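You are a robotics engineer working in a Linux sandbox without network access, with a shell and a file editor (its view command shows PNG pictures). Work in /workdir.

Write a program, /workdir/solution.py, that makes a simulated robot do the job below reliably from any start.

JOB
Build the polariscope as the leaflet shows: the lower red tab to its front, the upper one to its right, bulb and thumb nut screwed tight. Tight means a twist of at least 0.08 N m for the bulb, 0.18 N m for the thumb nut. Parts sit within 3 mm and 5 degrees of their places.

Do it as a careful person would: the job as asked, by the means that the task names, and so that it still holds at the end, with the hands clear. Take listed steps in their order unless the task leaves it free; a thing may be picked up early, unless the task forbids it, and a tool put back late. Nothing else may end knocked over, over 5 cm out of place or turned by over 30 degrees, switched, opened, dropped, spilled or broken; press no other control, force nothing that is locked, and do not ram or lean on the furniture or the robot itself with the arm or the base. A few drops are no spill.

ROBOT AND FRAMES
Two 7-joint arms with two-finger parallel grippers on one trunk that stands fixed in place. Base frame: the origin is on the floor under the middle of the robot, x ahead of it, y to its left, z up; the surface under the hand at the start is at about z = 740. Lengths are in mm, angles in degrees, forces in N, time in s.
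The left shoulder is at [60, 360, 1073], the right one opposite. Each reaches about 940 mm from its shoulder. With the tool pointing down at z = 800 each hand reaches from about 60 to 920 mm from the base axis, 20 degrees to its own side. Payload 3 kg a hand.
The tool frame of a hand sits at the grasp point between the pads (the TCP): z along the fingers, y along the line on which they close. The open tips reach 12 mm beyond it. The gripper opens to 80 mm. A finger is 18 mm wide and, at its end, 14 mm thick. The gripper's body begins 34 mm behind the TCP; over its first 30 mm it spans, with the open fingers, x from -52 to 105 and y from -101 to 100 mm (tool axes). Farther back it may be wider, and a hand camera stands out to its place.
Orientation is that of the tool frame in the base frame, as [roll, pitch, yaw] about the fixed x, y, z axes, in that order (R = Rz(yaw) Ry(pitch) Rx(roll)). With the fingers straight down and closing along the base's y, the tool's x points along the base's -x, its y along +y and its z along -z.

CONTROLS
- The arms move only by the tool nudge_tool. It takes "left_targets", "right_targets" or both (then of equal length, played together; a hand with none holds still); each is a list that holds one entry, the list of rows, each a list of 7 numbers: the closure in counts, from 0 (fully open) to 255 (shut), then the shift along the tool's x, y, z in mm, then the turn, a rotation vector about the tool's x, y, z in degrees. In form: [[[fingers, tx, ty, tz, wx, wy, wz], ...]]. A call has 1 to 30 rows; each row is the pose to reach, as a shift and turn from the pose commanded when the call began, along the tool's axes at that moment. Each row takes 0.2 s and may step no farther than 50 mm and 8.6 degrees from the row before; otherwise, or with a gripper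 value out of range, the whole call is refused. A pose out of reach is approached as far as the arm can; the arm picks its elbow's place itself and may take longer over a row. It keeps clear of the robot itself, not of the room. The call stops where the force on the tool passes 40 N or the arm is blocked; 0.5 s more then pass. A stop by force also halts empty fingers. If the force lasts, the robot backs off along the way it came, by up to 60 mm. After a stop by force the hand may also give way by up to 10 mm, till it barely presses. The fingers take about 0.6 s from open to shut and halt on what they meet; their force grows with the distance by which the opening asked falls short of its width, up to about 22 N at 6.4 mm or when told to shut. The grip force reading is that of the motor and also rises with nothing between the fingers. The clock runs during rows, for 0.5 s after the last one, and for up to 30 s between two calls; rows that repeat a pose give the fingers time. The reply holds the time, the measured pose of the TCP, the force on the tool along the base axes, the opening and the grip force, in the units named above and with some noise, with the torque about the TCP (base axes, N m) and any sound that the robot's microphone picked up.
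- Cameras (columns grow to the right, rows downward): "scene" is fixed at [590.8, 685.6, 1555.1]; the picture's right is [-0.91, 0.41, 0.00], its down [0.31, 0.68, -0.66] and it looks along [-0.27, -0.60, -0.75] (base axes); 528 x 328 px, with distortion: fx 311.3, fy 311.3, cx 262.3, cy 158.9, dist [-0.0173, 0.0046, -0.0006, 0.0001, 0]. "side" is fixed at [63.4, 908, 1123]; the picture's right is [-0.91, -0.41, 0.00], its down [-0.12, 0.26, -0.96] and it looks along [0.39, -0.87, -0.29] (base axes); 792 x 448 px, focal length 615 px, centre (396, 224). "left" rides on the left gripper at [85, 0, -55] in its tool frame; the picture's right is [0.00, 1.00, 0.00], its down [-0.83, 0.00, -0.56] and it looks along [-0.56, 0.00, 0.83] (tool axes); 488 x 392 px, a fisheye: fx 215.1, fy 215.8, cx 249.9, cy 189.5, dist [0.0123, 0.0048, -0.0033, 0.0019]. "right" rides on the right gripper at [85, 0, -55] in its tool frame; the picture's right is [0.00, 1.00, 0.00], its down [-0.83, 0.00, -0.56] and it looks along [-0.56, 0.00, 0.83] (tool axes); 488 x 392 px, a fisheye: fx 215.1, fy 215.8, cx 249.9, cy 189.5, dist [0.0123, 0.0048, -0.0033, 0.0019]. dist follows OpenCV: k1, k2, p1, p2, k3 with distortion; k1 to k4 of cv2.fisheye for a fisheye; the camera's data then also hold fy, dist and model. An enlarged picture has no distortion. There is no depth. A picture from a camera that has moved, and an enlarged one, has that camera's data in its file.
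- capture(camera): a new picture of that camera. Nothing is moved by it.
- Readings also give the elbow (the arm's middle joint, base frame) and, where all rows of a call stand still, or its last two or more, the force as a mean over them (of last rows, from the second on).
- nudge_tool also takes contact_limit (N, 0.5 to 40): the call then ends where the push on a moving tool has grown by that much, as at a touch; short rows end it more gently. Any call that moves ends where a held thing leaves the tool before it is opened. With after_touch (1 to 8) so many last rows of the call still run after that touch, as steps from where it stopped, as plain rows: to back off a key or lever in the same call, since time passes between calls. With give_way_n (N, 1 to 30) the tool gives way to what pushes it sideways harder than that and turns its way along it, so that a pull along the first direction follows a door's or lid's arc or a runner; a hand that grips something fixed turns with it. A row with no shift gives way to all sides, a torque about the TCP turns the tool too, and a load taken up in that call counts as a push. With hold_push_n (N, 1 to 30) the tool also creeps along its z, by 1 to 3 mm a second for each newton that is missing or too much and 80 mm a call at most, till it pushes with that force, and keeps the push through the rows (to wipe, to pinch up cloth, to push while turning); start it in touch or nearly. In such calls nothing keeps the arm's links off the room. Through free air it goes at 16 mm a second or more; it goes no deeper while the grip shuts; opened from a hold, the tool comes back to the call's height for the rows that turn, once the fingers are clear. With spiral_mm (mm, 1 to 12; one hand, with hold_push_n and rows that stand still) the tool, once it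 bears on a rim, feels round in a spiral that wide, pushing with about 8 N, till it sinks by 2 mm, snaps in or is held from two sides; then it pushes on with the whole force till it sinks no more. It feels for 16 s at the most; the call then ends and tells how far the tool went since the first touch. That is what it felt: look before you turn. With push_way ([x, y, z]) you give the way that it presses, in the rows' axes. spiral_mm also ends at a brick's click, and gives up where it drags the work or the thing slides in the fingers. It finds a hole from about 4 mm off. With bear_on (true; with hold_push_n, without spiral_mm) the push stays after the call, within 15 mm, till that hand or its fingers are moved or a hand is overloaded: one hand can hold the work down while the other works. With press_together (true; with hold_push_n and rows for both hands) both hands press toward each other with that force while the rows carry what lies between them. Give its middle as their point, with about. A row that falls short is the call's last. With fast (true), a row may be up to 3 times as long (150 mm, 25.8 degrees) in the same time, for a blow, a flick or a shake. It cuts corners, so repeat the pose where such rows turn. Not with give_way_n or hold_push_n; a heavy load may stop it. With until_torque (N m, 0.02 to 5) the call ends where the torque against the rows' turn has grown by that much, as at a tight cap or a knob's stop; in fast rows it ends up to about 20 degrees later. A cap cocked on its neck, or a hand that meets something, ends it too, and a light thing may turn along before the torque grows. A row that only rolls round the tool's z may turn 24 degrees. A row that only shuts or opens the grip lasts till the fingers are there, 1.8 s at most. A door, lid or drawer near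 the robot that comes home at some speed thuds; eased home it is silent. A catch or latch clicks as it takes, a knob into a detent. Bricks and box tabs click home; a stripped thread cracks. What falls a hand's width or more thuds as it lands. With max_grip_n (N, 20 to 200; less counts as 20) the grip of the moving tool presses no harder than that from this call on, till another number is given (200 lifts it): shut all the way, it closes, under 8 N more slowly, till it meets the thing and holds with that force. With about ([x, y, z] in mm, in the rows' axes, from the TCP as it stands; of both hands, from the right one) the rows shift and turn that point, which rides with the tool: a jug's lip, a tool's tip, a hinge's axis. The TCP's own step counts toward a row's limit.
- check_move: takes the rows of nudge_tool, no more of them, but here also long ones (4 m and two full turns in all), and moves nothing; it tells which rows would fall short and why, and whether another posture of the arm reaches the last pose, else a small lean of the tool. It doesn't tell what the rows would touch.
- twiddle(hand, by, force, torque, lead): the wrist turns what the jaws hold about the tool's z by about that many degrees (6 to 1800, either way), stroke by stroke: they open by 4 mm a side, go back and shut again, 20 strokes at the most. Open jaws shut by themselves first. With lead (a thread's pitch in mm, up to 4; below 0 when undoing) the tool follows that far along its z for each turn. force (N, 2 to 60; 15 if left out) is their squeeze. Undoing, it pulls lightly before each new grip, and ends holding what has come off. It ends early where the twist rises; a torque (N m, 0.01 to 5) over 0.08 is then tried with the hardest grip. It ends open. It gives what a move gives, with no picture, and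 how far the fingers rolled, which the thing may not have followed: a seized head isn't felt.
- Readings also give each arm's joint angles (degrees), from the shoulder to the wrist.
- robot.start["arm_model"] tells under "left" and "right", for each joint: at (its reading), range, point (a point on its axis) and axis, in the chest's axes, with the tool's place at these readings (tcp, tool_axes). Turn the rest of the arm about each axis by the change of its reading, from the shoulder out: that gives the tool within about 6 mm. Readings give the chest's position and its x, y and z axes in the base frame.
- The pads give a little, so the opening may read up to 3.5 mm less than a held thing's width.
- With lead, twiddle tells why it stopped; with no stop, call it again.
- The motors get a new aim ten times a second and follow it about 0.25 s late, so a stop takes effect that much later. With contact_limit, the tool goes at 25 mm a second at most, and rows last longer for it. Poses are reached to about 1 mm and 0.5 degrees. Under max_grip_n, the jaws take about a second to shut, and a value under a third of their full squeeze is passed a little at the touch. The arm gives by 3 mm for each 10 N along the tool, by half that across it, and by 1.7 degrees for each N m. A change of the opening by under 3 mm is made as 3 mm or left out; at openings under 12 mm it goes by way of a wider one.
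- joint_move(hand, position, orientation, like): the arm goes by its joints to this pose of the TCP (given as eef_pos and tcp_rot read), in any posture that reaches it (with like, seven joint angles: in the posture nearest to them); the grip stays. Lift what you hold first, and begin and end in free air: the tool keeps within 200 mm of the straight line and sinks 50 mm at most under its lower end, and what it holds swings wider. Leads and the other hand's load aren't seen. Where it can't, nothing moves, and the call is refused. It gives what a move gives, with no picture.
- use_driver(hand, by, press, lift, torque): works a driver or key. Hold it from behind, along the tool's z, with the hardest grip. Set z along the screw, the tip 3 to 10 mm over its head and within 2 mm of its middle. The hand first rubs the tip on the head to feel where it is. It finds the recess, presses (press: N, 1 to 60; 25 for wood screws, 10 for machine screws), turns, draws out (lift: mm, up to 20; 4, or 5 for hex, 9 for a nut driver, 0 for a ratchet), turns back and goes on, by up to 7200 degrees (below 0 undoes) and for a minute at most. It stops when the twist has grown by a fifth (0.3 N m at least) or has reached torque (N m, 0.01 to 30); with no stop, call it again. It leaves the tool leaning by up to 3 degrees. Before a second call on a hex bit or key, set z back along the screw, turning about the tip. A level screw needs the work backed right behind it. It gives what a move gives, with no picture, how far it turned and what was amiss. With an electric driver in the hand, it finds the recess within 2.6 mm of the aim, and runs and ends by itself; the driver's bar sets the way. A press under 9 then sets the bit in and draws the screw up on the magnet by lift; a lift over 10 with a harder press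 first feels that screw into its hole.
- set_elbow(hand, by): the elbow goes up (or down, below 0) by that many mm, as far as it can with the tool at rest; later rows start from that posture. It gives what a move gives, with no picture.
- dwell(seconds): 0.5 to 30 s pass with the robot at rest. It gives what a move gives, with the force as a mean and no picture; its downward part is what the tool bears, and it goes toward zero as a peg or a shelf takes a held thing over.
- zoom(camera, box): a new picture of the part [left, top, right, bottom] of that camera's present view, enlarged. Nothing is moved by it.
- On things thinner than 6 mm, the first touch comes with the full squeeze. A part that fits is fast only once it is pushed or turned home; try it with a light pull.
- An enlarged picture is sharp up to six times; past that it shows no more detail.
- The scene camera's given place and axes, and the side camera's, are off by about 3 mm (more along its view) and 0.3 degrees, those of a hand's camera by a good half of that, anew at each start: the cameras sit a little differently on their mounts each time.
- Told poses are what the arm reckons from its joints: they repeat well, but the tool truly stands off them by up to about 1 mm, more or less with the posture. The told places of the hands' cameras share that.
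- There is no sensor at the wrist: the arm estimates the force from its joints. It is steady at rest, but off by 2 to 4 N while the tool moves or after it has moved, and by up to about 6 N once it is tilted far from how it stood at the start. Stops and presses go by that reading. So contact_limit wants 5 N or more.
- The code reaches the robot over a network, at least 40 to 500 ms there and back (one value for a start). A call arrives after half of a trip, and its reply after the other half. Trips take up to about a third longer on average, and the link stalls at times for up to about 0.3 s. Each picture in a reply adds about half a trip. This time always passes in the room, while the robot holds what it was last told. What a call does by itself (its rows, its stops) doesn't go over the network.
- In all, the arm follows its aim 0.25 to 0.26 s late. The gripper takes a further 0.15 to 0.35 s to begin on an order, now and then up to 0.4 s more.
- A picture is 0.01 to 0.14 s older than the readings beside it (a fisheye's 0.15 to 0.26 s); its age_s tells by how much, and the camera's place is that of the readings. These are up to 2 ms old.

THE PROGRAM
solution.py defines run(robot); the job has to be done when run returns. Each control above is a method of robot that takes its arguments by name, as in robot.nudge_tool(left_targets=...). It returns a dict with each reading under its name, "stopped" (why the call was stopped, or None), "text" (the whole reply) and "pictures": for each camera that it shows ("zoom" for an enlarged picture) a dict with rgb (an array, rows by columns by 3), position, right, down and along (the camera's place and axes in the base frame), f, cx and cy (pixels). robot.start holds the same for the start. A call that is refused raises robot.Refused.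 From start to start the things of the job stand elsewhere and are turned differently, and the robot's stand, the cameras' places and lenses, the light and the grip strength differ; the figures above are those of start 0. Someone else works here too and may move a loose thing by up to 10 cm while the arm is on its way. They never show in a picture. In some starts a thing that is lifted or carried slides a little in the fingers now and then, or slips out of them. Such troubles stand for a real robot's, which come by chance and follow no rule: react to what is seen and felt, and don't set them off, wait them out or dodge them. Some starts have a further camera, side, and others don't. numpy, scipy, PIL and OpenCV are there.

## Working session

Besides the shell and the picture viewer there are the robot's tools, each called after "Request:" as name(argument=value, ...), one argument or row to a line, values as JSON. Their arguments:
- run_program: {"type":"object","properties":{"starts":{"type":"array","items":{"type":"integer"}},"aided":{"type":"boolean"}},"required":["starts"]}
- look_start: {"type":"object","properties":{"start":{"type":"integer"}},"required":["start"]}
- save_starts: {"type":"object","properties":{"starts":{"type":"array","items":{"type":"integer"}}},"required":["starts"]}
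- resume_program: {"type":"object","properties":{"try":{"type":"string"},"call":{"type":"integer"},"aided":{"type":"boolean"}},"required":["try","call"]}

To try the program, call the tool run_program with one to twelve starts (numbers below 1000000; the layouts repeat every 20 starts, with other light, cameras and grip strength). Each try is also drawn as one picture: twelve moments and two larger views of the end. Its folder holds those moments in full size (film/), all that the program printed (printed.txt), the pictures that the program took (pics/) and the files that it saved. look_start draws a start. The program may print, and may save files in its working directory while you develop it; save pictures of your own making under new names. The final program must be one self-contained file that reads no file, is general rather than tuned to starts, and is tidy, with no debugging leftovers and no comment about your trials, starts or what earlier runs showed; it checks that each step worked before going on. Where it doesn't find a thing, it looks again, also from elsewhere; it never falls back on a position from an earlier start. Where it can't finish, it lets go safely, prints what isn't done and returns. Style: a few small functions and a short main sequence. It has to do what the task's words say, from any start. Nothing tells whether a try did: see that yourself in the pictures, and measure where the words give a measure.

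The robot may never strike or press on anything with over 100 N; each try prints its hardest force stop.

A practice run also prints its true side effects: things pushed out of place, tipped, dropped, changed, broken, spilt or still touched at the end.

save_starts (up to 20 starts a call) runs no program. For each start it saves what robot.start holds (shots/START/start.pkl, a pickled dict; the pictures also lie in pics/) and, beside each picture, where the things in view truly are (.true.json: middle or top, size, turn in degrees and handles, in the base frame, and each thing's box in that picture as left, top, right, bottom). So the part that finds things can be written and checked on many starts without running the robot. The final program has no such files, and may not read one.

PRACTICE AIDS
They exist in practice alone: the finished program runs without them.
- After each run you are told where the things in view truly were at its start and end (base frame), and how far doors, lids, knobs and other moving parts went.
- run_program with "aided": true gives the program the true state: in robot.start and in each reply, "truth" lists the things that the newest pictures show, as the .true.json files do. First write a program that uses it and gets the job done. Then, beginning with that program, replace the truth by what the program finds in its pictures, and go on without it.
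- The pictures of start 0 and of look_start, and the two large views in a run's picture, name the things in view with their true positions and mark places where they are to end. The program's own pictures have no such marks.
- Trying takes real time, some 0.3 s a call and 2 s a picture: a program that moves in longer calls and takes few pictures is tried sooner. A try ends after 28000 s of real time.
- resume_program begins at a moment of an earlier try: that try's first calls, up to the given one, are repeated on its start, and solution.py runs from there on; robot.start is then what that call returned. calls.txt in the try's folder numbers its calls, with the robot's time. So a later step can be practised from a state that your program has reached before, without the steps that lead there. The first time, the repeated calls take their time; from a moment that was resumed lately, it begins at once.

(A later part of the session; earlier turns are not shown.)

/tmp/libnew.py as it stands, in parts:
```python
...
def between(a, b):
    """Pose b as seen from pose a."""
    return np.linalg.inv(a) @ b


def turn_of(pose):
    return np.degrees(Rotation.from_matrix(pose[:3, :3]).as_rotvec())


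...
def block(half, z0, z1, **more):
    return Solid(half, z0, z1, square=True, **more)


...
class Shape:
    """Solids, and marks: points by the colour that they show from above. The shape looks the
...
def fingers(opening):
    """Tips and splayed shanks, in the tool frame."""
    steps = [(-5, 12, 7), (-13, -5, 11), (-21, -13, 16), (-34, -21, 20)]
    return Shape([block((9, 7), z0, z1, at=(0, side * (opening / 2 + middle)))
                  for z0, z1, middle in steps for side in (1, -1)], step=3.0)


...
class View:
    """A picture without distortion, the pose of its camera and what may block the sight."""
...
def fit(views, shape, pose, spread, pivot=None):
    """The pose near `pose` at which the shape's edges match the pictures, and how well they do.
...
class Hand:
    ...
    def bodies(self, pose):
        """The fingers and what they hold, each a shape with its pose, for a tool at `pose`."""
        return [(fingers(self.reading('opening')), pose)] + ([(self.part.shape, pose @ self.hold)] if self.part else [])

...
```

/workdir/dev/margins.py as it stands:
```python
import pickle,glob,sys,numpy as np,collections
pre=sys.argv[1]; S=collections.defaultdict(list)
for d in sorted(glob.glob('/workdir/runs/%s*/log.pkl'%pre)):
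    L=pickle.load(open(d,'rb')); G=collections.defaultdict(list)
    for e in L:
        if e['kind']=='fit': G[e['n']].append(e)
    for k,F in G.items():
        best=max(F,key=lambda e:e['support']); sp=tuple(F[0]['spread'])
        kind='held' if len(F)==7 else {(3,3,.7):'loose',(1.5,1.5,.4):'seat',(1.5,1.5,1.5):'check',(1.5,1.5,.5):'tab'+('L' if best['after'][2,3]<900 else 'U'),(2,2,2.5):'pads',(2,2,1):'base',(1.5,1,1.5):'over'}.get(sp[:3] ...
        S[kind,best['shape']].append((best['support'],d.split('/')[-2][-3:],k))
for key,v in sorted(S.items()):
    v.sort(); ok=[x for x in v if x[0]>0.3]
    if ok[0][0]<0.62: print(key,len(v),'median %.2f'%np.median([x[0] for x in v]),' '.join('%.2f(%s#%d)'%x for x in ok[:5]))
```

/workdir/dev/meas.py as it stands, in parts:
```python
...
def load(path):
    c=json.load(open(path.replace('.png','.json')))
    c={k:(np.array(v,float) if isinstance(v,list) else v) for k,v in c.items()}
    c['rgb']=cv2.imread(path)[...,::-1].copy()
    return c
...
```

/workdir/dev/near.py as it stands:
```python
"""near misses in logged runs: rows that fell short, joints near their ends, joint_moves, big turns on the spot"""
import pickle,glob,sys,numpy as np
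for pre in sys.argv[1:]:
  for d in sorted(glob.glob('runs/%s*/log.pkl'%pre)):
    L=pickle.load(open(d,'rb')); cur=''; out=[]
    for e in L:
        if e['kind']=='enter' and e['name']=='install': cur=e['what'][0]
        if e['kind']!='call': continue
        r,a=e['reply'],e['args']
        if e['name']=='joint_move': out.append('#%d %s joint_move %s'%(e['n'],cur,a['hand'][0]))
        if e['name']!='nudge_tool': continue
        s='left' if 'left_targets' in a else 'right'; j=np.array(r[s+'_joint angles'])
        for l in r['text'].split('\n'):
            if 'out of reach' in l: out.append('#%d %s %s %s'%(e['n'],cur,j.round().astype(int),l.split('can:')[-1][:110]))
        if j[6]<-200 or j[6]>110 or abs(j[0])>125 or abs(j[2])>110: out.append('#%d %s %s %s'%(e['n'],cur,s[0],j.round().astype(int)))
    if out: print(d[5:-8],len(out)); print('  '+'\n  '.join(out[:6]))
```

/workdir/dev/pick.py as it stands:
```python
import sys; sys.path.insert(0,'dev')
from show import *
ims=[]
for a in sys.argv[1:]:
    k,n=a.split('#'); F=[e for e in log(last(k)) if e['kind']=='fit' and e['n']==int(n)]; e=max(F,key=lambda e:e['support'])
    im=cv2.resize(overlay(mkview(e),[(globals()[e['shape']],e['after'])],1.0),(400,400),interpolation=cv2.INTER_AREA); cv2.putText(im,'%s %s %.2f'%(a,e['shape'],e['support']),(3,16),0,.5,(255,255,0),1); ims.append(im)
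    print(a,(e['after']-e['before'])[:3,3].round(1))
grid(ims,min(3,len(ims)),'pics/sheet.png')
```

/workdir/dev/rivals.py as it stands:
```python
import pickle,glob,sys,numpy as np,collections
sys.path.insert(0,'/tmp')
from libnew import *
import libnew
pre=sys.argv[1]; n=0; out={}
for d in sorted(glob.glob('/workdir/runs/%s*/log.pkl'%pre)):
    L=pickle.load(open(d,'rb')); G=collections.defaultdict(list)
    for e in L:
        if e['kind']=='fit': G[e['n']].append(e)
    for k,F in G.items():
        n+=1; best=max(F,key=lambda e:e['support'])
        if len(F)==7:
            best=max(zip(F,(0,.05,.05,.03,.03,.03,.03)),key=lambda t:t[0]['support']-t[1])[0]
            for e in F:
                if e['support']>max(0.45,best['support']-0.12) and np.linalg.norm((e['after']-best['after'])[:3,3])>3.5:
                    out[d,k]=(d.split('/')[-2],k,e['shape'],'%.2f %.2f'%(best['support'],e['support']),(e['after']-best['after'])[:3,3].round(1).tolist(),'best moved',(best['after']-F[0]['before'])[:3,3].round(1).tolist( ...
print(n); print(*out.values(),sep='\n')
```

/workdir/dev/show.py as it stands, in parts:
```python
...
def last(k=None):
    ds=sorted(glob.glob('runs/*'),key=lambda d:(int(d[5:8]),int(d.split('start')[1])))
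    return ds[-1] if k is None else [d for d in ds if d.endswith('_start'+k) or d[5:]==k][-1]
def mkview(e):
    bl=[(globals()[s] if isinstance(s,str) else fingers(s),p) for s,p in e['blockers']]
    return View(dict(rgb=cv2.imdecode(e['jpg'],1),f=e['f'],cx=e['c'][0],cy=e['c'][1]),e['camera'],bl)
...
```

Request:
run_program(
  starts=[266,270,271,272,273,274,275,276,277,278,279,286],
)

```text
start 266: the program ran to its end; ended at 703 s after 292 calls; force stops 0; side effects: none; picture: runs/084_start266/film.png
truly, at the start (base frame, mm): lamp housing middle [660.0, 167.0, 771.0], turned -17.0 degrees; diffuser ring middle [669.0, 258.0, 749.0], turned -161.0 degrees; polarising filter middle [508.0, 163.0, 749.0], turned -108.0 degrees; stage ring middle [550.0, 306.0, 746.0], turned -87.0 degrees; conoscope rod middle [601.0, -224.0, 779.0], turned -103.0 degrees; square column middle [629.0, -102.0, 833.0], turned -103.0 degrees; filter arm middle [702.0, 360.0, 753.0], turned 74.0 degrees; polarising filter middle [417.0, -39.0, 749.0], turned -141.0 degrees; magnifier ring middle [734.0, -253.0, 746.0], turned -28.0 degrees; bulb middle [614.0, -166.0, 772.0], turned -103.0 degrees; thumb nut middle [483.0, -360.0, 748.0], turned 137.0 degrees; parts rack middle [614.0, -166.0, 750.0], turned -103.0 degrees; polariscope base middle [620.0, 20.0, 775.0], turned -90.0 degrees; leaflet middle [856.0, 67.0, 873.0], turned -90.0 degrees
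truly, at the end (base frame, mm): lamp housing middle [595.0, 20.0, 805.0], turned -32.0 degrees; diffuser ring middle [595.0, 20.0, 839.0], turned -177.0 degrees; polarising filter middle [594.0, 14.0, 936.0], turned -1.0 degrees; stage ring middle [594.0, 20.0, 860.0], turned -117.0 degrees; conoscope rod middle [557.0, -24.0, 807.0], turned -30.0 degrees; square column middle [663.0, 20.0, 861.0], turned -90.0 degrees; filter arm middle [620.0, 21.0, 928.0], turned -90.0 degrees; polarising filter middle [588.0, 20.0, 851.0], turned -90.0 degrees; magnifier ring middle [594.0, 21.0, 946.0], turned -13.0 degrees; bulb middle [594.0, 20.0, 801.0], turned -56.0 degrees; thumb nut middle [662.0, 20.0, 950.0], turned -22.0 degrees

start 270: the program ran to its end; ended at 758 s after 332 calls; force stops 0; side effects: none; picture: runs/084_start270/film.png
truly, at the start (base frame, mm): lamp housing middle [549.0, 50.0, 771.0], turned 33.0 degrees; diffuser ring middle [477.0, 195.0, 749.0], turned -11.0 degrees; polarising filter middle [350.0, -26.0, 749.0], turned 43.0 degrees; stage ring middle [313.0, 197.0, 746.0], turned 91.0 degrees; conoscope rod middle [549.0, -372.0, 779.0], turned -91.0 degrees; square column middle [552.0, -247.0, 833.0], turned -91.0 degrees; filter arm middle [539.0, 309.0, 753.0], turned 83.0 degrees; polarising filter middle [416.0, -201.0, 749.0], turned 161.0 degrees; magnifier ring middle [353.0, -383.0, 746.0], turned 12.0 degrees; bulb middle [543.0, -191.0, 753.0], turned -94.0 degrees; thumb nut middle [439.0, -398.0, 748.0], turned -34.0 degrees; parts rack middle [550.0, -312.0, 750.0], turned -91.0 degrees; polariscope base middle [520.0, -80.0, 775.0], turned -90.0 degrees; leaflet middle [798.0, -103.0,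 873.0], turned -86.0 degrees; sample bag middle [842.0, 315.0, 750.0], turned -96.0 degrees
truly, at the end (base frame, mm): lamp housing middle [495.0, -80.0, 805.0], turned 19.0 degrees; diffuser ring middle [495.0, -80.0, 839.0], turned -40.0 degrees; polarising filter middle [494.0, -87.0, 936.0], turned 1.0 degrees; stage ring middle [496.0, -81.0, 860.0], turned 62.0 degrees; conoscope rod middle [458.0, -124.0, 807.0], turned -75.0 degrees; square column middle [564.0, -80.0, 861.0], turned -90.0 degrees; filter arm middle [521.0, -80.0, 928.0], turned -90.0 degrees; polarising filter middle [489.0, -80.0, 851.0], turned -89.0 degrees; magnifier ring middle [495.0, -81.0, 945.0], turned 42.0 degrees; bulb middle [495.0, -81.0, 801.0], turned 80.0 degrees; thumb nut middle [563.0, -80.0, 950.0], turned 163.0 degrees; parts rack middle [551.0, -312.0, 750.0], turned -91.0 degrees

start 271: the program ran to its end; ended at 1019 s after 408 calls; force stops 0; side effects: none; picture: runs/084_start271/film.png
truly, at the start (base frame, mm): lamp housing middle [507.0, 212.0, 771.0], turned -117.0 degrees; diffuser ring middle [592.0, 95.0, 749.0], turned 68.0 degrees; polarising filter middle [340.0, 94.0, 749.0], turned 8.0 degrees; stage ring middle [398.0, 225.0, 746.0], turned 48.0 degrees; conoscope rod middle [613.0, -346.0, 779.0], turned -84.0 degrees; square column middle [600.0, -222.0, 833.0], turned -84.0 degrees; filter arm middle [646.0, 216.0, 753.0], turned 94.0 degrees; polarising filter middle [503.0, -366.0, 749.0], turned 81.0 degrees; magnifier ring middle [321.0, -206.0, 746.0], turned 135.0 degrees; bulb middle [537.0, -150.0, 753.0], turned -93.0 degrees; thumb nut middle [438.0, -217.0, 748.0], turned 109.0 degrees; sample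 bag middle [842.0, 365.0, 750.0], turned -96.0 degrees; polariscope base middle [520.0, -30.0, 775.0], turned -90.0 degrees; parts rack middle [607.0, -286.0, 750.0], turned -84.0 degrees; leaflet middle [788.0, -148.0, 873.0], turned -83.0 degrees; sample bag middle [850.0, 490.0, 750.0], turned -83.0 degrees
truly, at the end (base frame, mm): lamp housing middle [495.0, -30.0, 805.0], turned -146.0 degrees; diffuser ring middle [495.0, -31.0, 839.0], turned 82.0 degrees; polarising filter middle [489.0, -30.0, 851.0], turned -91.0 degrees; stage ring middle [496.0, -30.0, 861.0], turned 43.0 degrees; conoscope rod middle [457.0, -73.0, 807.0], turned 15.0 degrees; square column middle [564.0, -30.0, 861.0], turned -90.0 degrees; filter arm middle [521.0, -30.0, 928.0], turned -90.0 degrees; polarising filter middle [494.0, -36.0, 936.0], turned -1.0 degrees; magnifier ring middle [494.0, -29.0, 945.0], turned 149.0 degrees; bulb middle [495.0, -30.0, 801.0], turned -48.0 degrees; thumb nut middle [563.0, -30.0, 950.0], turned 39.0 degrees; parts rack middle [607.0, -287.0, 750.0], turned -84.0 degrees
stage: it slipped out of the fingers
stage: the stage is not where it was
thumb nut: it slipped out of the fingers
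thumb nut: it lies the other way round

start 272: the program ran to its end; ended at 917 s after 363 calls; force stops 0; side effects: none; picture: runs/084_start272/film.png
truly, at the start (base frame, mm): lamp housing middle [639.0, 162.0, 771.0], turned -110.0 degrees; diffuser ring middle [665.0, 273.0, 749.0], turned -95.0 degrees; polarising filter middle [530.0, 158.0, 749.0], turned -133.0 degrees; stage ring middle [390.0, 215.0, 746.0], turned 171.0 degrees; conoscope rod middle [579.0, -214.0, 779.0], turned -94.0 degrees; square column middle [588.0, -90.0, 833.0], turned -94.0 degrees; filter arm middle [536.0, 322.0, 753.0], turned 135.0 degrees; polarising filter middle [757.0, -196.0, 749.0], turned 169.0 degrees; magnifier ring middle [489.0, -387.0, 746.0], turned -180.0 degrees; bulb middle [583.0, -154.0, 772.0], turned -94.0 degrees; thumb nut middle [520.0, -291.0, 748.0], turned 112.0 degrees; polariscope base middle [570.0, 20.0, 775.0], turned -90.0 degrees; parts rack middle [583.0, -154.0, 750.0], turned -94.0 degrees; leaflet middle [849.0, 85.0, 873.0], turned -84.0 degrees
truly, at the end (base frame, mm): lamp housing middle [544.0, 20.0, 805.0], turned -126.0 degrees; diffuser ring middle [544.0, 20.0, 839.0], turned -110.0 degrees; polarising filter middle [538.0, 20.0, 852.0], turned -90.0 degrees; stage ring middle [545.0, 19.0, 861.0], turned 171.0 degrees; conoscope rod middle [508.0, -23.0, 807.0], turned -90.0 degrees; square column middle [614.0, 20.0, 861.0], turned -90.0 degrees; filter arm middle [571.0, 20.0, 928.0], turned -90.0 degrees; polarising filter middle [544.0, 14.0, 936.0], turned 0.0 degrees; magnifier ring middle [544.0, 20.0, 945.0], turned -135.0 degrees; bulb middle [545.0, 20.0, 801.0], turned 17.0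 degrees; thumb nut middle [613.0, 20.0, 950.0], turned -61.0 degrees
lower filter: the lower filter is not where it was
upper filter: it slipped out of the fingers
upper filter: it slipped out of the fingers

start 273: the program ran to its end; ended at 720 s after 318 calls; force stops 0; side effects: none; picture: runs/084_start273/film.png
truly, at the start (base frame, mm): lamp housing middle [466.0, 97.0, 771.0], turned -32.0 degrees; diffuser ring middle [375.0, 206.0, 749.0], turned -10.0 degrees; polarising filter middle [425.0, -59.0, 749.0], turned -88.0 degrees; stage ring middle [590.0, 100.0, 746.0], turned -125.0 degrees; conoscope rod middle [653.0, -295.0, 779.0], turned -80.0 degrees; square column middle [631.0, -172.0, 833.0], turned -80.0 degrees; filter arm middle [628.0, 274.0, 753.0], turned 127.0 degrees; polarising filter middle [381.0, -399.0, 749.0], turned 154.0 degrees; magnifier ring middle [492.0, -256.0, 746.0], turned -128.0 degrees; bulb middle [642.0, -236.0, 772.0], turned -80.0 degrees; thumb nut middle [628.0, -421.0, 748.0], turned -38.0 degrees; polariscope base middle [570.0, -30.0, 775.0], turned -90.0 degrees; parts rack middle [642.0, -236.0, 750.0], turned -80.0 degrees; leaflet middle [843.0, -93.0, 873.0], turned -94.0 degrees
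truly, at the end (base frame, mm): lamp housing middle [544.0, -30.0, 805.0], turned -47.0 degrees; diffuser ring middle [544.0, -30.0, 839.0], turned -25.0 degrees; polarising filter middle [538.0, -30.0, 851.0], turned -90.0 degrees; stage ring middle [545.0, -31.0, 860.0], turned -156.0 degrees; conoscope rod middle [507.0, -73.0, 807.0], turned 15.0 degrees; square column middle [614.0, -30.0, 861.0], turned -90.0 degrees; filter arm middle [571.0, -30.0, 928.0], turned -90.0 degrees; polarising filter middle [544.0, -36.0, 936.0], turned -1.0 degrees; magnifier ring middle [544.0, -30.0, 945.0], turned -114.0 degrees; bulb middle [545.0, -30.0, 801.0], turned -10.0 degrees; thumb nut middle [613.0, -30.0, 950.0], turned 158.0 degrees; parts rack middle [642.0, -236.0, 750.0], turned -80.0 degrees
stage: the fingers met something on their way

start 274: the program ran to its end; ended at 979 s after 368 calls; force stops 0; side effects: none; picture: runs/084_start274/film.png
truly, at the start (base frame, mm): lamp housing middle [590.0, 262.0, 771.0], turned -131.0 degrees; diffuser ring middle [492.0, 271.0, 749.0], turned 50.0 degrees; polarising filter middle [391.0, -18.0, 749.0], turned 176.0 degrees; stage ring middle [619.0, 162.0, 746.0], turned -160.0 degrees; conoscope rod middle [632.0, -352.0, 779.0], turned -92.0 degrees; square column middle [637.0, -227.0, 833.0], turned -92.0 degrees; filter arm middle [601.0, 45.0, 753.0], turned -95.0 degrees; polarising filter middle [673.0, -462.0, 749.0], turned -13.0 degrees; magnifier ring middle [486.0, -226.0, 746.0], turned -151.0 degrees; bulb middle [648.0, -183.0, 753.0], turned 89.0 degrees; thumb nut middle [557.0, -423.0, 748.0], turned -121.0 degrees; parts rack middle [634.0, -292.0, 750.0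], turned -92.0 degrees; leaflet middle [810.0, -41.0, 873.0], turned -94.0 degrees; polariscope base middle [570.0, -80.0, 775.0], turned -90.0 degrees; sample bag middle [892.0, 315.0, 750.0], turned -96.0 degrees; sample bag middle [900.0, 440.0, 750.0], turned -83.0 degrees
truly, at the end (base frame, mm): lamp housing middle [544.0, -80.0, 805.0], turned -162.0 degrees; diffuser ring middle [544.0, -80.0, 839.0], turned 19.0 degrees; polarising filter middle [538.0, -80.0, 851.0], turned -90.0 degrees; stage ring middle [545.0, -80.0, 860.0], turned 171.0 degrees; conoscope rod middle [507.0, -123.0, 807.0], turned -75.0 degrees; square column middle [614.0, -80.0, 861.0], turned -90.0 degrees; filter arm middle [571.0, -79.0, 929.0], turned -90.0 degrees; polarising filter middle [544.0, -85.0, 936.0], turned 0.0 degrees; magnifier ring middle [544.0, -79.0, 945.0], turned -150.0 degrees; bulb middle [545.0, -80.0, 801.0], turned -50.0 degrees; thumb nut middle [613.0, -79.0, 950.0], turned 91.0 degrees; parts rack middle [635.0, -293.0, 750.0], turned -92.0 degrees
stage: the stage is not where it was

start 275: the program ran to its end; ended at 823 s after 347 calls; force stops 0; side effects: none; picture: runs/084_start275/film.png
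truly, at the start (base frame, mm): lamp housing middle [516.0, 166.0, 771.0], turned -20.0 degrees; diffuser ring middle [525.0, 273.0, 749.0], turned 29.0 degrees; polarising filter middle [322.0, 75.0, 749.0], turned -24.0 degrees; stage ring middle [326.0, 234.0, 746.0], turned 162.0 degrees; conoscope rod middle [514.0, -271.0, 779.0], turned -95.0 degrees; square column middle [525.0, -147.0, 833.0], turned -95.0 degrees; filter arm middle [400.0, 395.0, 753.0], turned -173.0 degrees; polarising filter middle [300.0, -319.0, 749.0], turned 179.0 degrees; magnifier ring middle [546.0, -409.0, 746.0], turned 127.0 degrees; bulb middle [451.0, -88.0, 753.0], turned 105.0 degrees; thumb nut middle [295.0, -93.0, 748.0], turned -136.0 degrees; leaflet middle [721.0, 68.0, 873.0], turned -86.0 degrees; parts rack middle [520.0, -211.0, 750.0], turned -95.0 degrees; polariscope base middle [470.0, 20.0, 775.0], turned -90.0 degrees; wipe box middle [810.0, -500.0, 770.0], turned -94.0 degrees; sample bag middle [792.0, 415.0, 750.0], turned -96.0 degrees
truly, at the end (base frame, mm): lamp housing middle [445.0, 20.0, 805.0], turned -47.0 degrees; diffuser ring middle [444.0, 19.0, 839.0], turned -2.0 degrees; polarising filter middle [438.0, 19.0, 851.0], turned -90.0 degrees; stage ring middle [444.0, 19.0, 860.0], turned 147.0 degrees; conoscope rod middle [407.0, -23.0, 807.0], turned -75.0 degrees; square column middle [514.0, 20.0, 861.0], turned -90.0 degrees; filter arm middle [471.0, 20.0, 928.0], turned -90.0 degrees; polarising filter middle [444.0, 14.0, 936.0], turned 1.0 degrees; magnifier ring middle [444.0, 21.0, 945.0], turned 172.0 degrees; bulb middle [445.0, 20.0, 801.0], turned 1.0 degrees; thumb nut middle [513.0, 20.0, 950.0], turned 92.0 degrees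; parts rack middle [520.0, -211.0, 750.0], turned -95.0 degrees
filter arm: the filter arm is not where it was

start 276: the program ran to its end; ended at 771 s after 326 calls; force stops 0; side effects: none; picture: runs/084_start276/film.png
truly, at the start (base frame, mm): lamp housing middle [570.0, 350.0, 771.0], turned -32.0 degrees; diffuser ring middle [656.0, 205.0, 749.0], turned -36.0 degrees; polarising filter middle [375.0, 69.0, 749.0], turned -88.0 degrees; stage ring middle [462.0, 143.0, 746.0], turned -84.0 degrees; conoscope rod middle [534.0, -319.0, 779.0], turned -71.0 degrees; square column middle [493.0, -201.0, 833.0], turned -71.0 degrees; filter arm middle [408.0, 328.0, 753.0], turned 70.0 degrees; polarising filter middle [347.0, -177.0, 749.0], turned 23.0 degrees; magnifier ring middle [385.0, -74.0, 746.0], turned 162.0 degrees; bulb middle [553.0, -377.0, 753.0], turned -24.0 degrees; thumb nut middle [405.0, -354.0, 748.0], turned -132.0 degrees; parts rack middle [514.0, -263.0, 750.0], turned -71.0 degrees; polariscope base middle [520.0, -30.0, 775.0], turned -90.0 degrees; leaflet middle [775.0, -136.0, 873.0], turned -79.0 degrees; sample bag middle [842.0, 365.0, 750.0], turned -96.0 degrees
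truly, at the end (base frame, mm): lamp housing middle [494.0, -29.0, 805.0], turned -77.0 degrees; diffuser ring middle [494.0, -29.0, 839.0], turned -67.0 degrees; polarising filter middle [493.0, -36.0, 936.0], turned -2.0 degrees; stage ring middle [495.0, -29.0, 860.0], turned -100.0 degrees; conoscope rod middle [457.0, -73.0, 807.0], turned 15.0 degrees; square column middle [564.0, -30.0, 861.0], turned -90.0 degrees; filter arm middle [520.0, -30.0, 928.0], turned -91.0 degrees; polarising filter middle [488.0, -29.0, 851.0], turned -91.0 degrees; magnifier ring middle [493.0, -29.0, 945.0], turned 162.0 degrees; bulb middle [494.0, -30.0, 801.0], turned -33.0 degrees; thumb nut middle [562.0, -30.0, 950.0], turned 55.0 degrees; parts rack middle [514.0, -263.0, 750.0], turned -71.0 degrees
filter arm: it does not show in the fingers

start 277: the program ran to its end; ended at 757 s after 306 calls; force stops 0; side effects: none; picture: runs/084_start277/film.png
truly, at the start (base frame, mm): lamp housing middle [601.0, 116.0, 771.0], turned -150.0 degrees; diffuser ring middle [471.0, 131.0, 749.0], turned 154.0 degrees; polarising filter middle [365.0, 186.0, 749.0], turned -174.0 degrees; stage ring middle [630.0, 237.0, 746.0], turned -88.0 degrees; conoscope rod middle [559.0, -300.0, 779.0], turned -82.0 degrees; square column middle [541.0, -176.0, 833.0], turned -82.0 degrees; filter arm middle [491.0, 273.0, 753.0], turned 122.0 degrees; polarising filter middle [379.0, -189.0, 749.0], turned 17.0 degrees; magnifier ring middle [374.0, -444.0, 746.0], turned -5.0 degrees; bulb middle [550.0, -241.0, 772.0], turned -82.0 degrees; thumb nut middle [470.0, -412.0, 748.0], turned -37.0 degrees; parts rack middle [550.0, -241.0, 750.0], turned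 -82.0 degrees; polariscope base middle [520.0, -30.0, 775.0], turned -90.0 degrees; leaflet middle [812.0, -4.0, 873.0], turned -95.0 degrees
truly, at the end (base frame, mm): lamp housing middle [494.0, -30.0, 805.0], turned -166.0 degrees; diffuser ring middle [494.0, -31.0, 839.0], turned 142.0 degrees; polarising filter middle [493.0, -37.0, 936.0], turned 0.0 degrees; stage ring middle [495.0, -30.0, 860.0], turned -118.0 degrees; conoscope rod middle [457.0, -73.0, 807.0], turned -75.0 degrees; square column middle [563.0, -30.0, 861.0], turned -90.0 degrees; filter arm middle [520.0, -30.0, 928.0], turned -90.0 degrees; polarising filter middle [488.0, -30.0, 851.0], turned -91.0 degrees; magnifier ring middle [493.0, -30.0, 945.0], turned 39.0 degrees; bulb middle [494.0, -30.0, 801.0], turned -11.0 degrees; thumb nut middle [562.0, -30.0, 950.0], turned 164.0 degrees; parts rack middle [550.0, -241.0, 750.0], turned -82.0 degrees
magnifier: it slipped out of the fingers

start 278: the program ran to its end; ended at 981 s after 378 calls; force stops 0; side effects: none; picture: runs/084_start278/film.png
truly, at the start (base frame, mm): lamp housing middle [558.0, 142.0, 771.0], turned -166.0 degrees; diffuser ring middle [359.0, -52.0, 749.0], turned 68.0 degrees; polarising filter middle [367.0, 103.0, 749.0], turned -92.0 degrees; stage ring middle [458.0, 285.0, 746.0], turned 150.0 degrees; conoscope rod middle [550.0, -260.0, 779.0], turned -90.0 degrees; square column middle [550.0, -135.0, 833.0], turned -90.0 degrees; filter arm middle [435.0, 427.0, 753.0], turned -7.0 degrees; polarising filter middle [673.0, -334.0, 749.0], turned -77.0 degrees; magnifier ring middle [442.0, -135.0, 746.0], turned -89.0 degrees; bulb middle [651.0, 1.0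, 753.0], turned -96.0 degrees; thumb nut middle [381.0, -173.0, 748.0], turned -83.0 degrees; parts rack middle [550.0, -200.0, 750.0], turned -90.0 degrees; polariscope base middle [520.0, 20.0, 775.0], turned -90.0 degrees; leaflet middle [804.0, 2.0, 873.0], turned -94.0 degrees
truly, at the end (base frame, mm): lamp housing middle [494.0, 20.0, 805.0], turned -151.0 degrees; diffuser ring middle [494.0, 20.0, 839.0], turned 68.0 degrees; polarising filter middle [488.0, 20.0, 852.0], turned -91.0 degrees; stage ring middle [494.0, 19.0, 861.0], turned 120.0 degrees; conoscope rod middle [457.0, -23.0, 807.0], turned -75.0 degrees; square column middle [564.0, 20.0, 861.0], turned -90.0 degrees; filter arm middle [520.0, 20.0, 928.0], turned -90.0 degrees; polarising filter middle [494.0, 14.0, 936.0], turned 0.0 degrees; magnifier ring middle [494.0, 20.0, 945.0], turned -74.0 degrees; bulb middle [494.0, 20.0, 801.0], turned 164.0 degrees; thumb nut middle [562.0, 20.0, 950.0], turned 93.0 degrees; parts rack middle [550.0, -200.0, 750.0], turned -90.0 degrees
bulb: the bulb is not where it was
bulb: no hand has room to take the bulb
bulb: it had to be dragged clear
filter arm: it slipped out of the fingers

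start 279: the program ran to its end; ended at 1022 s after 359 calls; force stops 0; side effects: none; picture: runs/084_start279/film.png
truly, at the start (base frame, mm): lamp housing middle [626.0, 205.0, 771.0], turned 173.0 degrees; diffuser ring middle [615.0, 323.0, 749.0], turned 6.0 degrees; polarising filter middle [470.0, -71.0, 749.0], turned 89.0 degrees; stage ring middle [435.0, 206.0, 746.0], turned -69.0 degrees; conoscope rod middle [586.0, -227.0, 779.0], turned -91.0 degrees; square column middle [589.0, -102.0, 833.0], turned -91.0 degrees; filter arm middle [654.0, 470.0, 753.0], turned 11.0 degrees; polarising filter middle [396.0, 82.0, 749.0], turned 179.0 degrees; magnifier ring middle [423.0, -218.0, 746.0], turned -89.0 degrees; bulb middle [661.0, -105.0, 753.0], turned -23.0 degrees; thumb nut middle [519.0, -201.0, 748.0], turned -132.0 degrees; parts rack middle [588.0, -167.0, 750.0], turned -91.0 degrees; leaflet middle [811.0, 58.0, 873.0], turned -90.0 degrees; polariscope base middle [570.0, 70.0, 775.0], turned -90.0 degrees
truly, at the end (base frame, mm): lamp housing middle [544.0, 70.0, 805.0], turned 158.0 degrees; diffuser ring middle [544.0, 71.0, 839.0], turned -24.0 degrees; polarising filter middle [544.0, 63.0, 936.0], turned -2.0 degrees; stage ring middle [545.0, 70.0, 860.0], turned -83.0 degrees; conoscope rod middle [507.0, 27.0, 807.0], turned -75.0 degrees; square column middle [614.0, 70.0, 861.0], turned -90.0 degrees; filter arm middle [571.0, 70.0, 928.0], turned -90.0 degrees; polarising filter middle [538.0, 70.0, 851.0], turned -90.0 degrees; magnifier ring middle [544.0, 70.0, 946.0], turned -59.0 degrees; bulb middle [545.0, 70.0, 801.0], turned -34.0 degrees; thumb nut middle [613.0, 70.0, 950.0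], turned 84.0 degrees; parts rack middle [588.0, -167.0, 750.0], turned -91.0 degrees
bulb: the bulb has come down in an unknown way

start 286: the program ran to its end; ended at 715 s after 316 calls; force stops 0; side effects: none; picture: runs/084_start286/film.png
truly, at the start (base frame, mm): lamp housing middle [660.0, 167.0, 771.0], turned -17.0 degrees; diffuser ring middle [669.0, 259.0, 749.0], turned -161.0 degrees; polarising filter middle [508.0, 163.0, 749.0], turned -108.0 degrees; stage ring middle [550.0, 306.0, 746.0], turned -87.0 degrees; conoscope rod middle [601.0, -224.0, 779.0], turned -103.0 degrees; square column middle [629.0, -102.0, 833.0], turned -103.0 degrees; filter arm middle [701.0, 360.0, 753.0], turned 74.0 degrees; polarising filter middle [417.0, -39.0, 749.0], turned -141.0 degrees; magnifier ring middle [734.0, -253.0, 746.0], turned -28.0 degrees; bulb middle [614.0, -165.0, 772.0], turned -103.0 degrees; thumb nut middle [483.0, -360.0, 748.0], turned 137.0 degrees; parts rack middle [614.0, -165.0, 750.0], turned -103.0 degrees; polariscope base middle [620.0, 20.0, 775.0], turned -90.0 degrees; leaflet middle [856.0, 67.0, 873.0], turned -90.0 degrees
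truly, at the end (base frame, mm): lamp housing middle [594.0, 20.0, 805.0], turned -33.0 degrees; diffuser ring middle [595.0, 20.0, 839.0], turned -177.0 degrees; polarising filter middle [594.0, 14.0, 936.0], turned -2.0 degrees; stage ring middle [595.0, 20.0, 860.0], turned -117.0 degrees; conoscope rod middle [558.0, -22.0, 807.0], turned -60.0 degrees; square column middle [664.0, 20.0, 861.0], turned -90.0 degrees; filter arm middle [621.0, 20.0, 928.0], turned -90.0 degrees; polarising filter middle [589.0, 20.0, 851.0], turned -91.0 degrees; magnifier ring middle [594.0, 21.0, 945.0], turned -13.0 degrees; bulb middle [595.0, 20.0, 801.0], turned -58.0 degrees; thumb nut middle [663.0, 20.0, 950.0], turned -22.0 degrees
filter arm: it slipped out of the fingers
```

```bash
cd /workdir; python3 dev/show.py t 084_start276 | grep -B5 -A8 TROUBLE | cut -c1-150; python3 dev/show.py t 084_start273 | grep -B2 -A3 TROUBLE | cut -c1-150; python3 dev/margins.py 084; python3 dev/rivals.py 084; python3 dev/near.py 084 | tail -12 | cut -c1-170
```

```text
  f75 #192 COLUMN s0.78 d[-0.8  0.5  0.1] r[0.4 0.1 0. ] 
#192 t437 install filter arm
  f76 #196 ARM s0.77 d[ 2.  -0.5 -1. ] r[-0.  -0.1  0.3] 
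  f77 #203 COLUMN s0.72 d[ 2.  -0.4  0.1] r[-0.  -0.4 -0.1] 
  f79 #204 ARM s0.44 d[-0.2 -0.   0.4] r[-0.2  0.   0. ] 
  TROUBLE it does not show in the fingers
#204 t464 put_away left
#211 t489 install filter arm
  f85 #214 ARM s0.78 d[ 0.1  0.  -0.3] r[-0.1 -0.1  0.1] 
  f86 #222 COLUMN s0.82 d[-1.2  0.   0.1] r[-0.  -0.   0.2] 
  f91 #223 ARM s0.68 d[-0.3  0.   6.4] r[0.1 0.3 0.1] 
  f94 #230 ARM s0.72 d[-2.8  0.3 -0.3] r[-0.1 -1.7  0. ] 
#230 t531 install thumb nut
  f95 #235 NUT s0.58 d[1.5 0.2 0.1] r[ 0. -0. -0.] 
#122 t275 install stage
  f43 #127 STAGE s0.87 d[ 0.5 -0.2 -0.8] r[ 0.  0. -0.] 
  TROUBLE the fingers met something on their way
#141 t317 install stage
  f44 #145 STAGE s0.88 d[ 1.8  0.4 -0.7] r[0. 0. 0.] 
  f45 #151 FILTER s0.75 d[ 0.1  0.1 -0.6] r[-0.  -0.  -0.8] 
('check', 'NUT') 12 median 0.65 0.60(278#336) 0.63(279#315) 0.64(273#265) 0.64(266#247) 0.64(271#366)
('held', 'ARM') 13 median 0.76 0.44(276#204) 0.68(276#223) 0.69(279#254) 0.73(271#259) 0.73(266#194)
('loose', 'NUT') 16 median 0.66 0.58(276#235) 0.59(266#205) 0.59(274#284) 0.64(274#23) 0.65(272#237)
('seat', 'BASE') 48 median 0.81 0.61(272#203) 0.62(277#167) 0.65(270#215) 0.66(278#242) 0.67(276#184)
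('seat', 'DIFFUSER') 12 median 0.71 0.58(279#174) 0.62(276#126) 0.66(273#113) 0.69(277#107) 0.69(278#188)
('tabL', 'FILTER') 12 median 0.70 0.61(277#138) 0.62(266#140) 0.64(270#186) 0.67(271#211) 0.68(274#214)
('tabU', 'FILTER') 12 median 0.69 0.62(274#366) 0.65(266#290) 0.66(277#304) 0.66(270#330) 0.68(273#316)
637

084_start275 3
  #307 upper filter r [  71    6  -21  146   28   -2 -203]
  #308 upper filter r [  72    6  -23  146   26   -2 -201]
  #309 upper filter r [  72    6  -23  146   26   -2 -201]
```

```bash
cd /workdir; python3 dev/pick.py 084_start276#204 084_start276#223 077_start193#192
```

```text
084_start276#204 [-0.2 -0.   0.4]
084_start276#223 [-0.3  0.   6.4]
077_start193#192 [ 0.4 -0.3 -0.8]
```

View /workdir/pics/sheet.png

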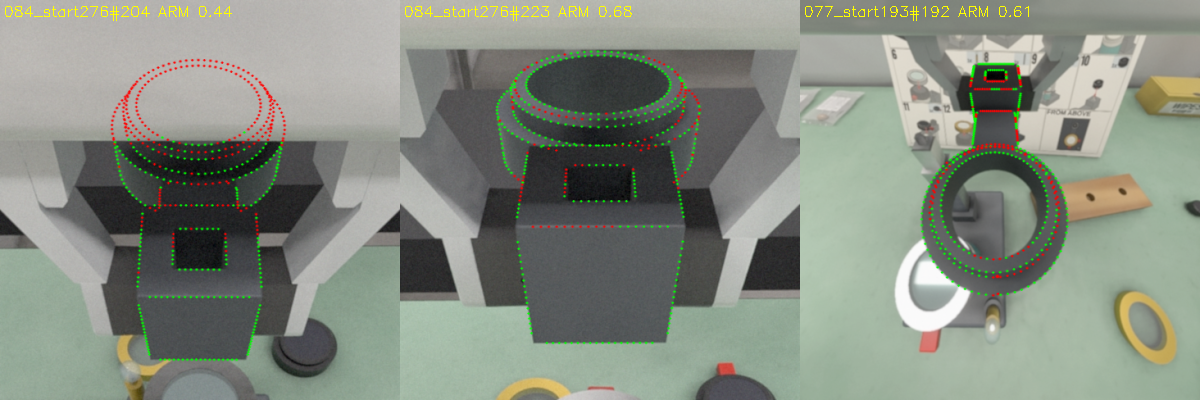

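```bash
cd /workdir; sed -n '/^PLAINEST_FIRST/,$p' src/b_shapes.py; cat > /tmp/palm.py <<'E'
import sys; sys.path.insert(0,'dev')
from show import *
for a,row in (('084_start276#204',141/400),('084_start276#223',49/400),('077_start193#192',35/400)):
    k,n=a.split('#'); L=log(last(k)); e=[e for e in L if e['kind']=='fit' and e['n']==int(n)][0]; v=mkview(e)
    toolp=e['pivot']; cam=between(toolp,v.camera)
    ray=cam[:3,:3]@np.r_[(np.array([v.size[0]/2,row*v.size[1]])-v.centre)/v.focal,1]
    print(cam[:3,3].round(1),'slope',round(ray[2]/-ray[0],3),'z at x=20:',round(cam[2,3]+(cam[0,3]-20)*ray[2]/-ray[0],1), 'tilt',turn_of(between(toolp,e['after'])).round())
E
python3 /tmp/palm.py; grep -n "fingers(" src/*.py | cut -c1-150
```

```text
PLAINEST_FIRST = [BASE, LEAFLET, RACK, HOUSING, MAGNIFIER, STAGE, FILTER, ARM, DIFFUSER, NUT, COLUMN, BULB, ROD]


class Pads:
    """The outlines of the black finger pads, in the tool frame."""

    def __init__(self, opening):
        corners = [((9, 1, 10), (9, 9, 10)), ((9, 9.3, -5), (9, 9.3, 10)),
                   ((-9, 1, -4.67), (-9, 8, -4.67)), ((9, 8.1, -5), (-9, 8.28, -4.67))]
        ends = [(np.array(pair) + (0, opening / 2, 0)) * (1, side, 1) for pair in corners for side in (1, -1)]
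        self.outlines = np.vstack([straight_edge(*pair) for pair in ends])
        self.skin = self.outlines[:, :3]

    def edges(self, eye):
        return self.outlines

    def contains(self, points):
        return np.zeros(points.shape[:-1], bool)


def fingers(opening):
    """Tips and splayed shanks, in the tool frame."""
    steps = [(-5, 12, 7), (-13, -5, 11), (-21, -13, 16), (-34, -21, 20)]
    return Shape([block((9, 7), z0, z1, at=(0, side * (opening / 2 + middle)))
                  for z0, z1, middle in steps for side in (1, -1)], step=3.0)


PALM = Shape([block((24, 102), -50, -31), block((27, 102), -70, -50), block((32, 102), -100, -70),
              block((13, 20), -80, -39, at=(-41, 0)), block((21, 17), -84, -37, at=(92, 0)),
              block((22, 8), -100, -60, at=(52, 0)), Solid(47, -100, -92), block((47, 100), -145, -97)], step=6.0)
[ 87.4   0.6 -54.9] slope 0.556 z at x=20: -17.4 tilt [178.  -0.  24.]
[ 87.4   0.6 -54.9] slope 0.987 z at x=20: 11.6 tilt [-180.    0.   -0.]
[ 88.7  -0.1 -57.6] slope -2.707 z at x=20: -243.7 tilt [   1. -180.   -0.]
src/b_shapes.py:223:def fingers(opening):
src/d_hand.py:71:        return [(fingers(self.reading('opening')), pose)] + ([(self.part.shape, pose @ self.hold)] if self.part else [])
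src/e_bench.py:69:    return np.vstack([fingers(gap).skin, PALM.skin])
src/e_bench.py:134:        cloud = np.vstack([hand.cloud(), fingers(gap or hand.reading('opening')).skin])[::3]
```

```bash
cd /workdir; sed -i 's/row\*v.size\[1\]/(1-row)*v.size[1]/' /tmp/palm.py; python3 /tmp/palm.py; grep -n "bodies(" src/*.py | cut -c1-170
```

```text
[ 87.4   0.6 -54.9] slope 0.288 z at x=20: -35.5 tilt [178.  -0.  24.]
[ 87.4   0.6 -54.9] slope 0.286 z at x=20: -35.6 tilt [-180.    0.   -0.]
[ 88.7  -0.1 -57.6] slope 0.317 z at x=20: -35.8 tilt [   1. -180.   -0.]
src/d_hand.py:69:    def bodies(self, pose):
src/d_hand.py:75:        return np.vstack([PALM.skin] + [apply(pose, shape.skin) for shape, pose in self.bodies(np.eye(4))])
src/e_bench.py:158:            seen = unblocked((option @ hand.mount)[:3, 3], points, near + hand.bodies(option)).mean()
src/e_bench.py:165:        own = hand.bodies(hand.pose)[:1 if thing is hand.part else 2]
src/f_job.py:375:    view = taker.look(apply(held, thing.shape.skin[::20]), 16, giver.bodies(giver.pose)[:1] + taker.bodies(taker.pose))
```

```bash
cd /workdir; python3 - <<'E'
def edit(p,*pairs):
    s=open(p).read()
    for a,b in pairs:
        assert s.count(a)==1,(a,s.count(a)); s=s.replace(a,b)
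    open(p,'w').write(s)
edit('src/b_shapes.py',('''block((47, 100), -145, -97)], step=6.0)
''','''block((47, 100), -145, -97)], step=6.0)
PALM_IN_VIEW = Shape([block((20, 100), -50, -35.4)], step=20.0)
'''))
edit('src/e_bench.py',('own = hand.bodies(hand.pose)[:1 if thing is hand.part else 2]','own = [(PALM_IN_VIEW, hand.pose)] + hand.bodies(hand.pose)[:1 if thing is hand.part else 2]'))
E
cat src/[a-f]_*.py > /tmp/libnew.py; cat > /tmp/palm2.py <<'E'
import sys,pickle,glob; sys.path.insert(0,'/tmp')
import libnew
from libnew import *
for d in sorted(glob.glob('/workdir/runs/084_start27[0-6]/log.pkl')):
    L=pickle.load(open(d,'rb')); seen=set(); out=[]
    for e in L:
        if e['kind']=='fit' and tuple(e['spread'])[:3]==(1,.3,1) and e['shape'] in('ARM','HOUSING','FILTER'):
            bl=[(getattr(libnew,s) if isinstance(s,str) else fingers(s),p) for s,p in e['blockers']]
            v=View(dict(rgb=cv2.imdecode(e['jpg'],1),f=e['f'],cx=e['c'][0],cy=e['c'][1]),e['camera'],bl+[(PALM_IN_VIEW,e['pivot'])])
            p,s=fit([v],getattr(libnew,e['shape']),e['before'],e['spread'],e['pivot'])
            out.append('%s %.2f>%.2f d%.1f'%(e['shape'][:3],e['support'],s,np.linalg.norm((p-e['after'])[:3,3])))
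    print(d[-11:-8],*out,sep=' | ')
E
python3 /tmp/palm2.py; awk 'length>120' src/*.py; sh dev/build.sh
```

```text
270 | HOU 0.86>0.86 d0.0 | FIL 0.77>0.77 d0.0 | ARM 0.78>0.78 d0.0 | FIL 0.78>0.78 d0.0
271 | HOU 0.83>0.83 d0.0 | FIL 0.73>0.73 d0.0 | ARM 0.72>0.72 d0.0 | FIL 0.79>0.79 d0.0
272 | HOU 0.86>0.86 d0.0 | FIL 0.79>0.79 d0.0 | ARM 0.78>0.78 d0.0 | FIL 0.81>0.81 d0.0
273 | HOU 0.88>0.88 d0.0 | FIL 0.80>0.80 d0.0 | ARM 0.78>0.78 d0.0 | FIL 0.74>0.74 d0.0
274 | HOU 0.84>0.84 d0.0 | FIL 0.82>0.82 d0.0 | ARM 0.84>0.84 d0.0 | FIL 0.79>0.79 d0.0
275 | HOU 0.89>0.89 d0.0 | FIL 0.76>0.76 d0.0 | ARM 0.83>0.83 d0.0 | FIL 0.85>0.85 d0.0
276 | HOU 0.80>0.80 d0.0 | FIL 0.67>0.67 d0.0 | ARM 0.44>0.62 d0.0 | ARM 0.68>0.68 d0.0 | FIL 0.70>0.70 d0.0
```

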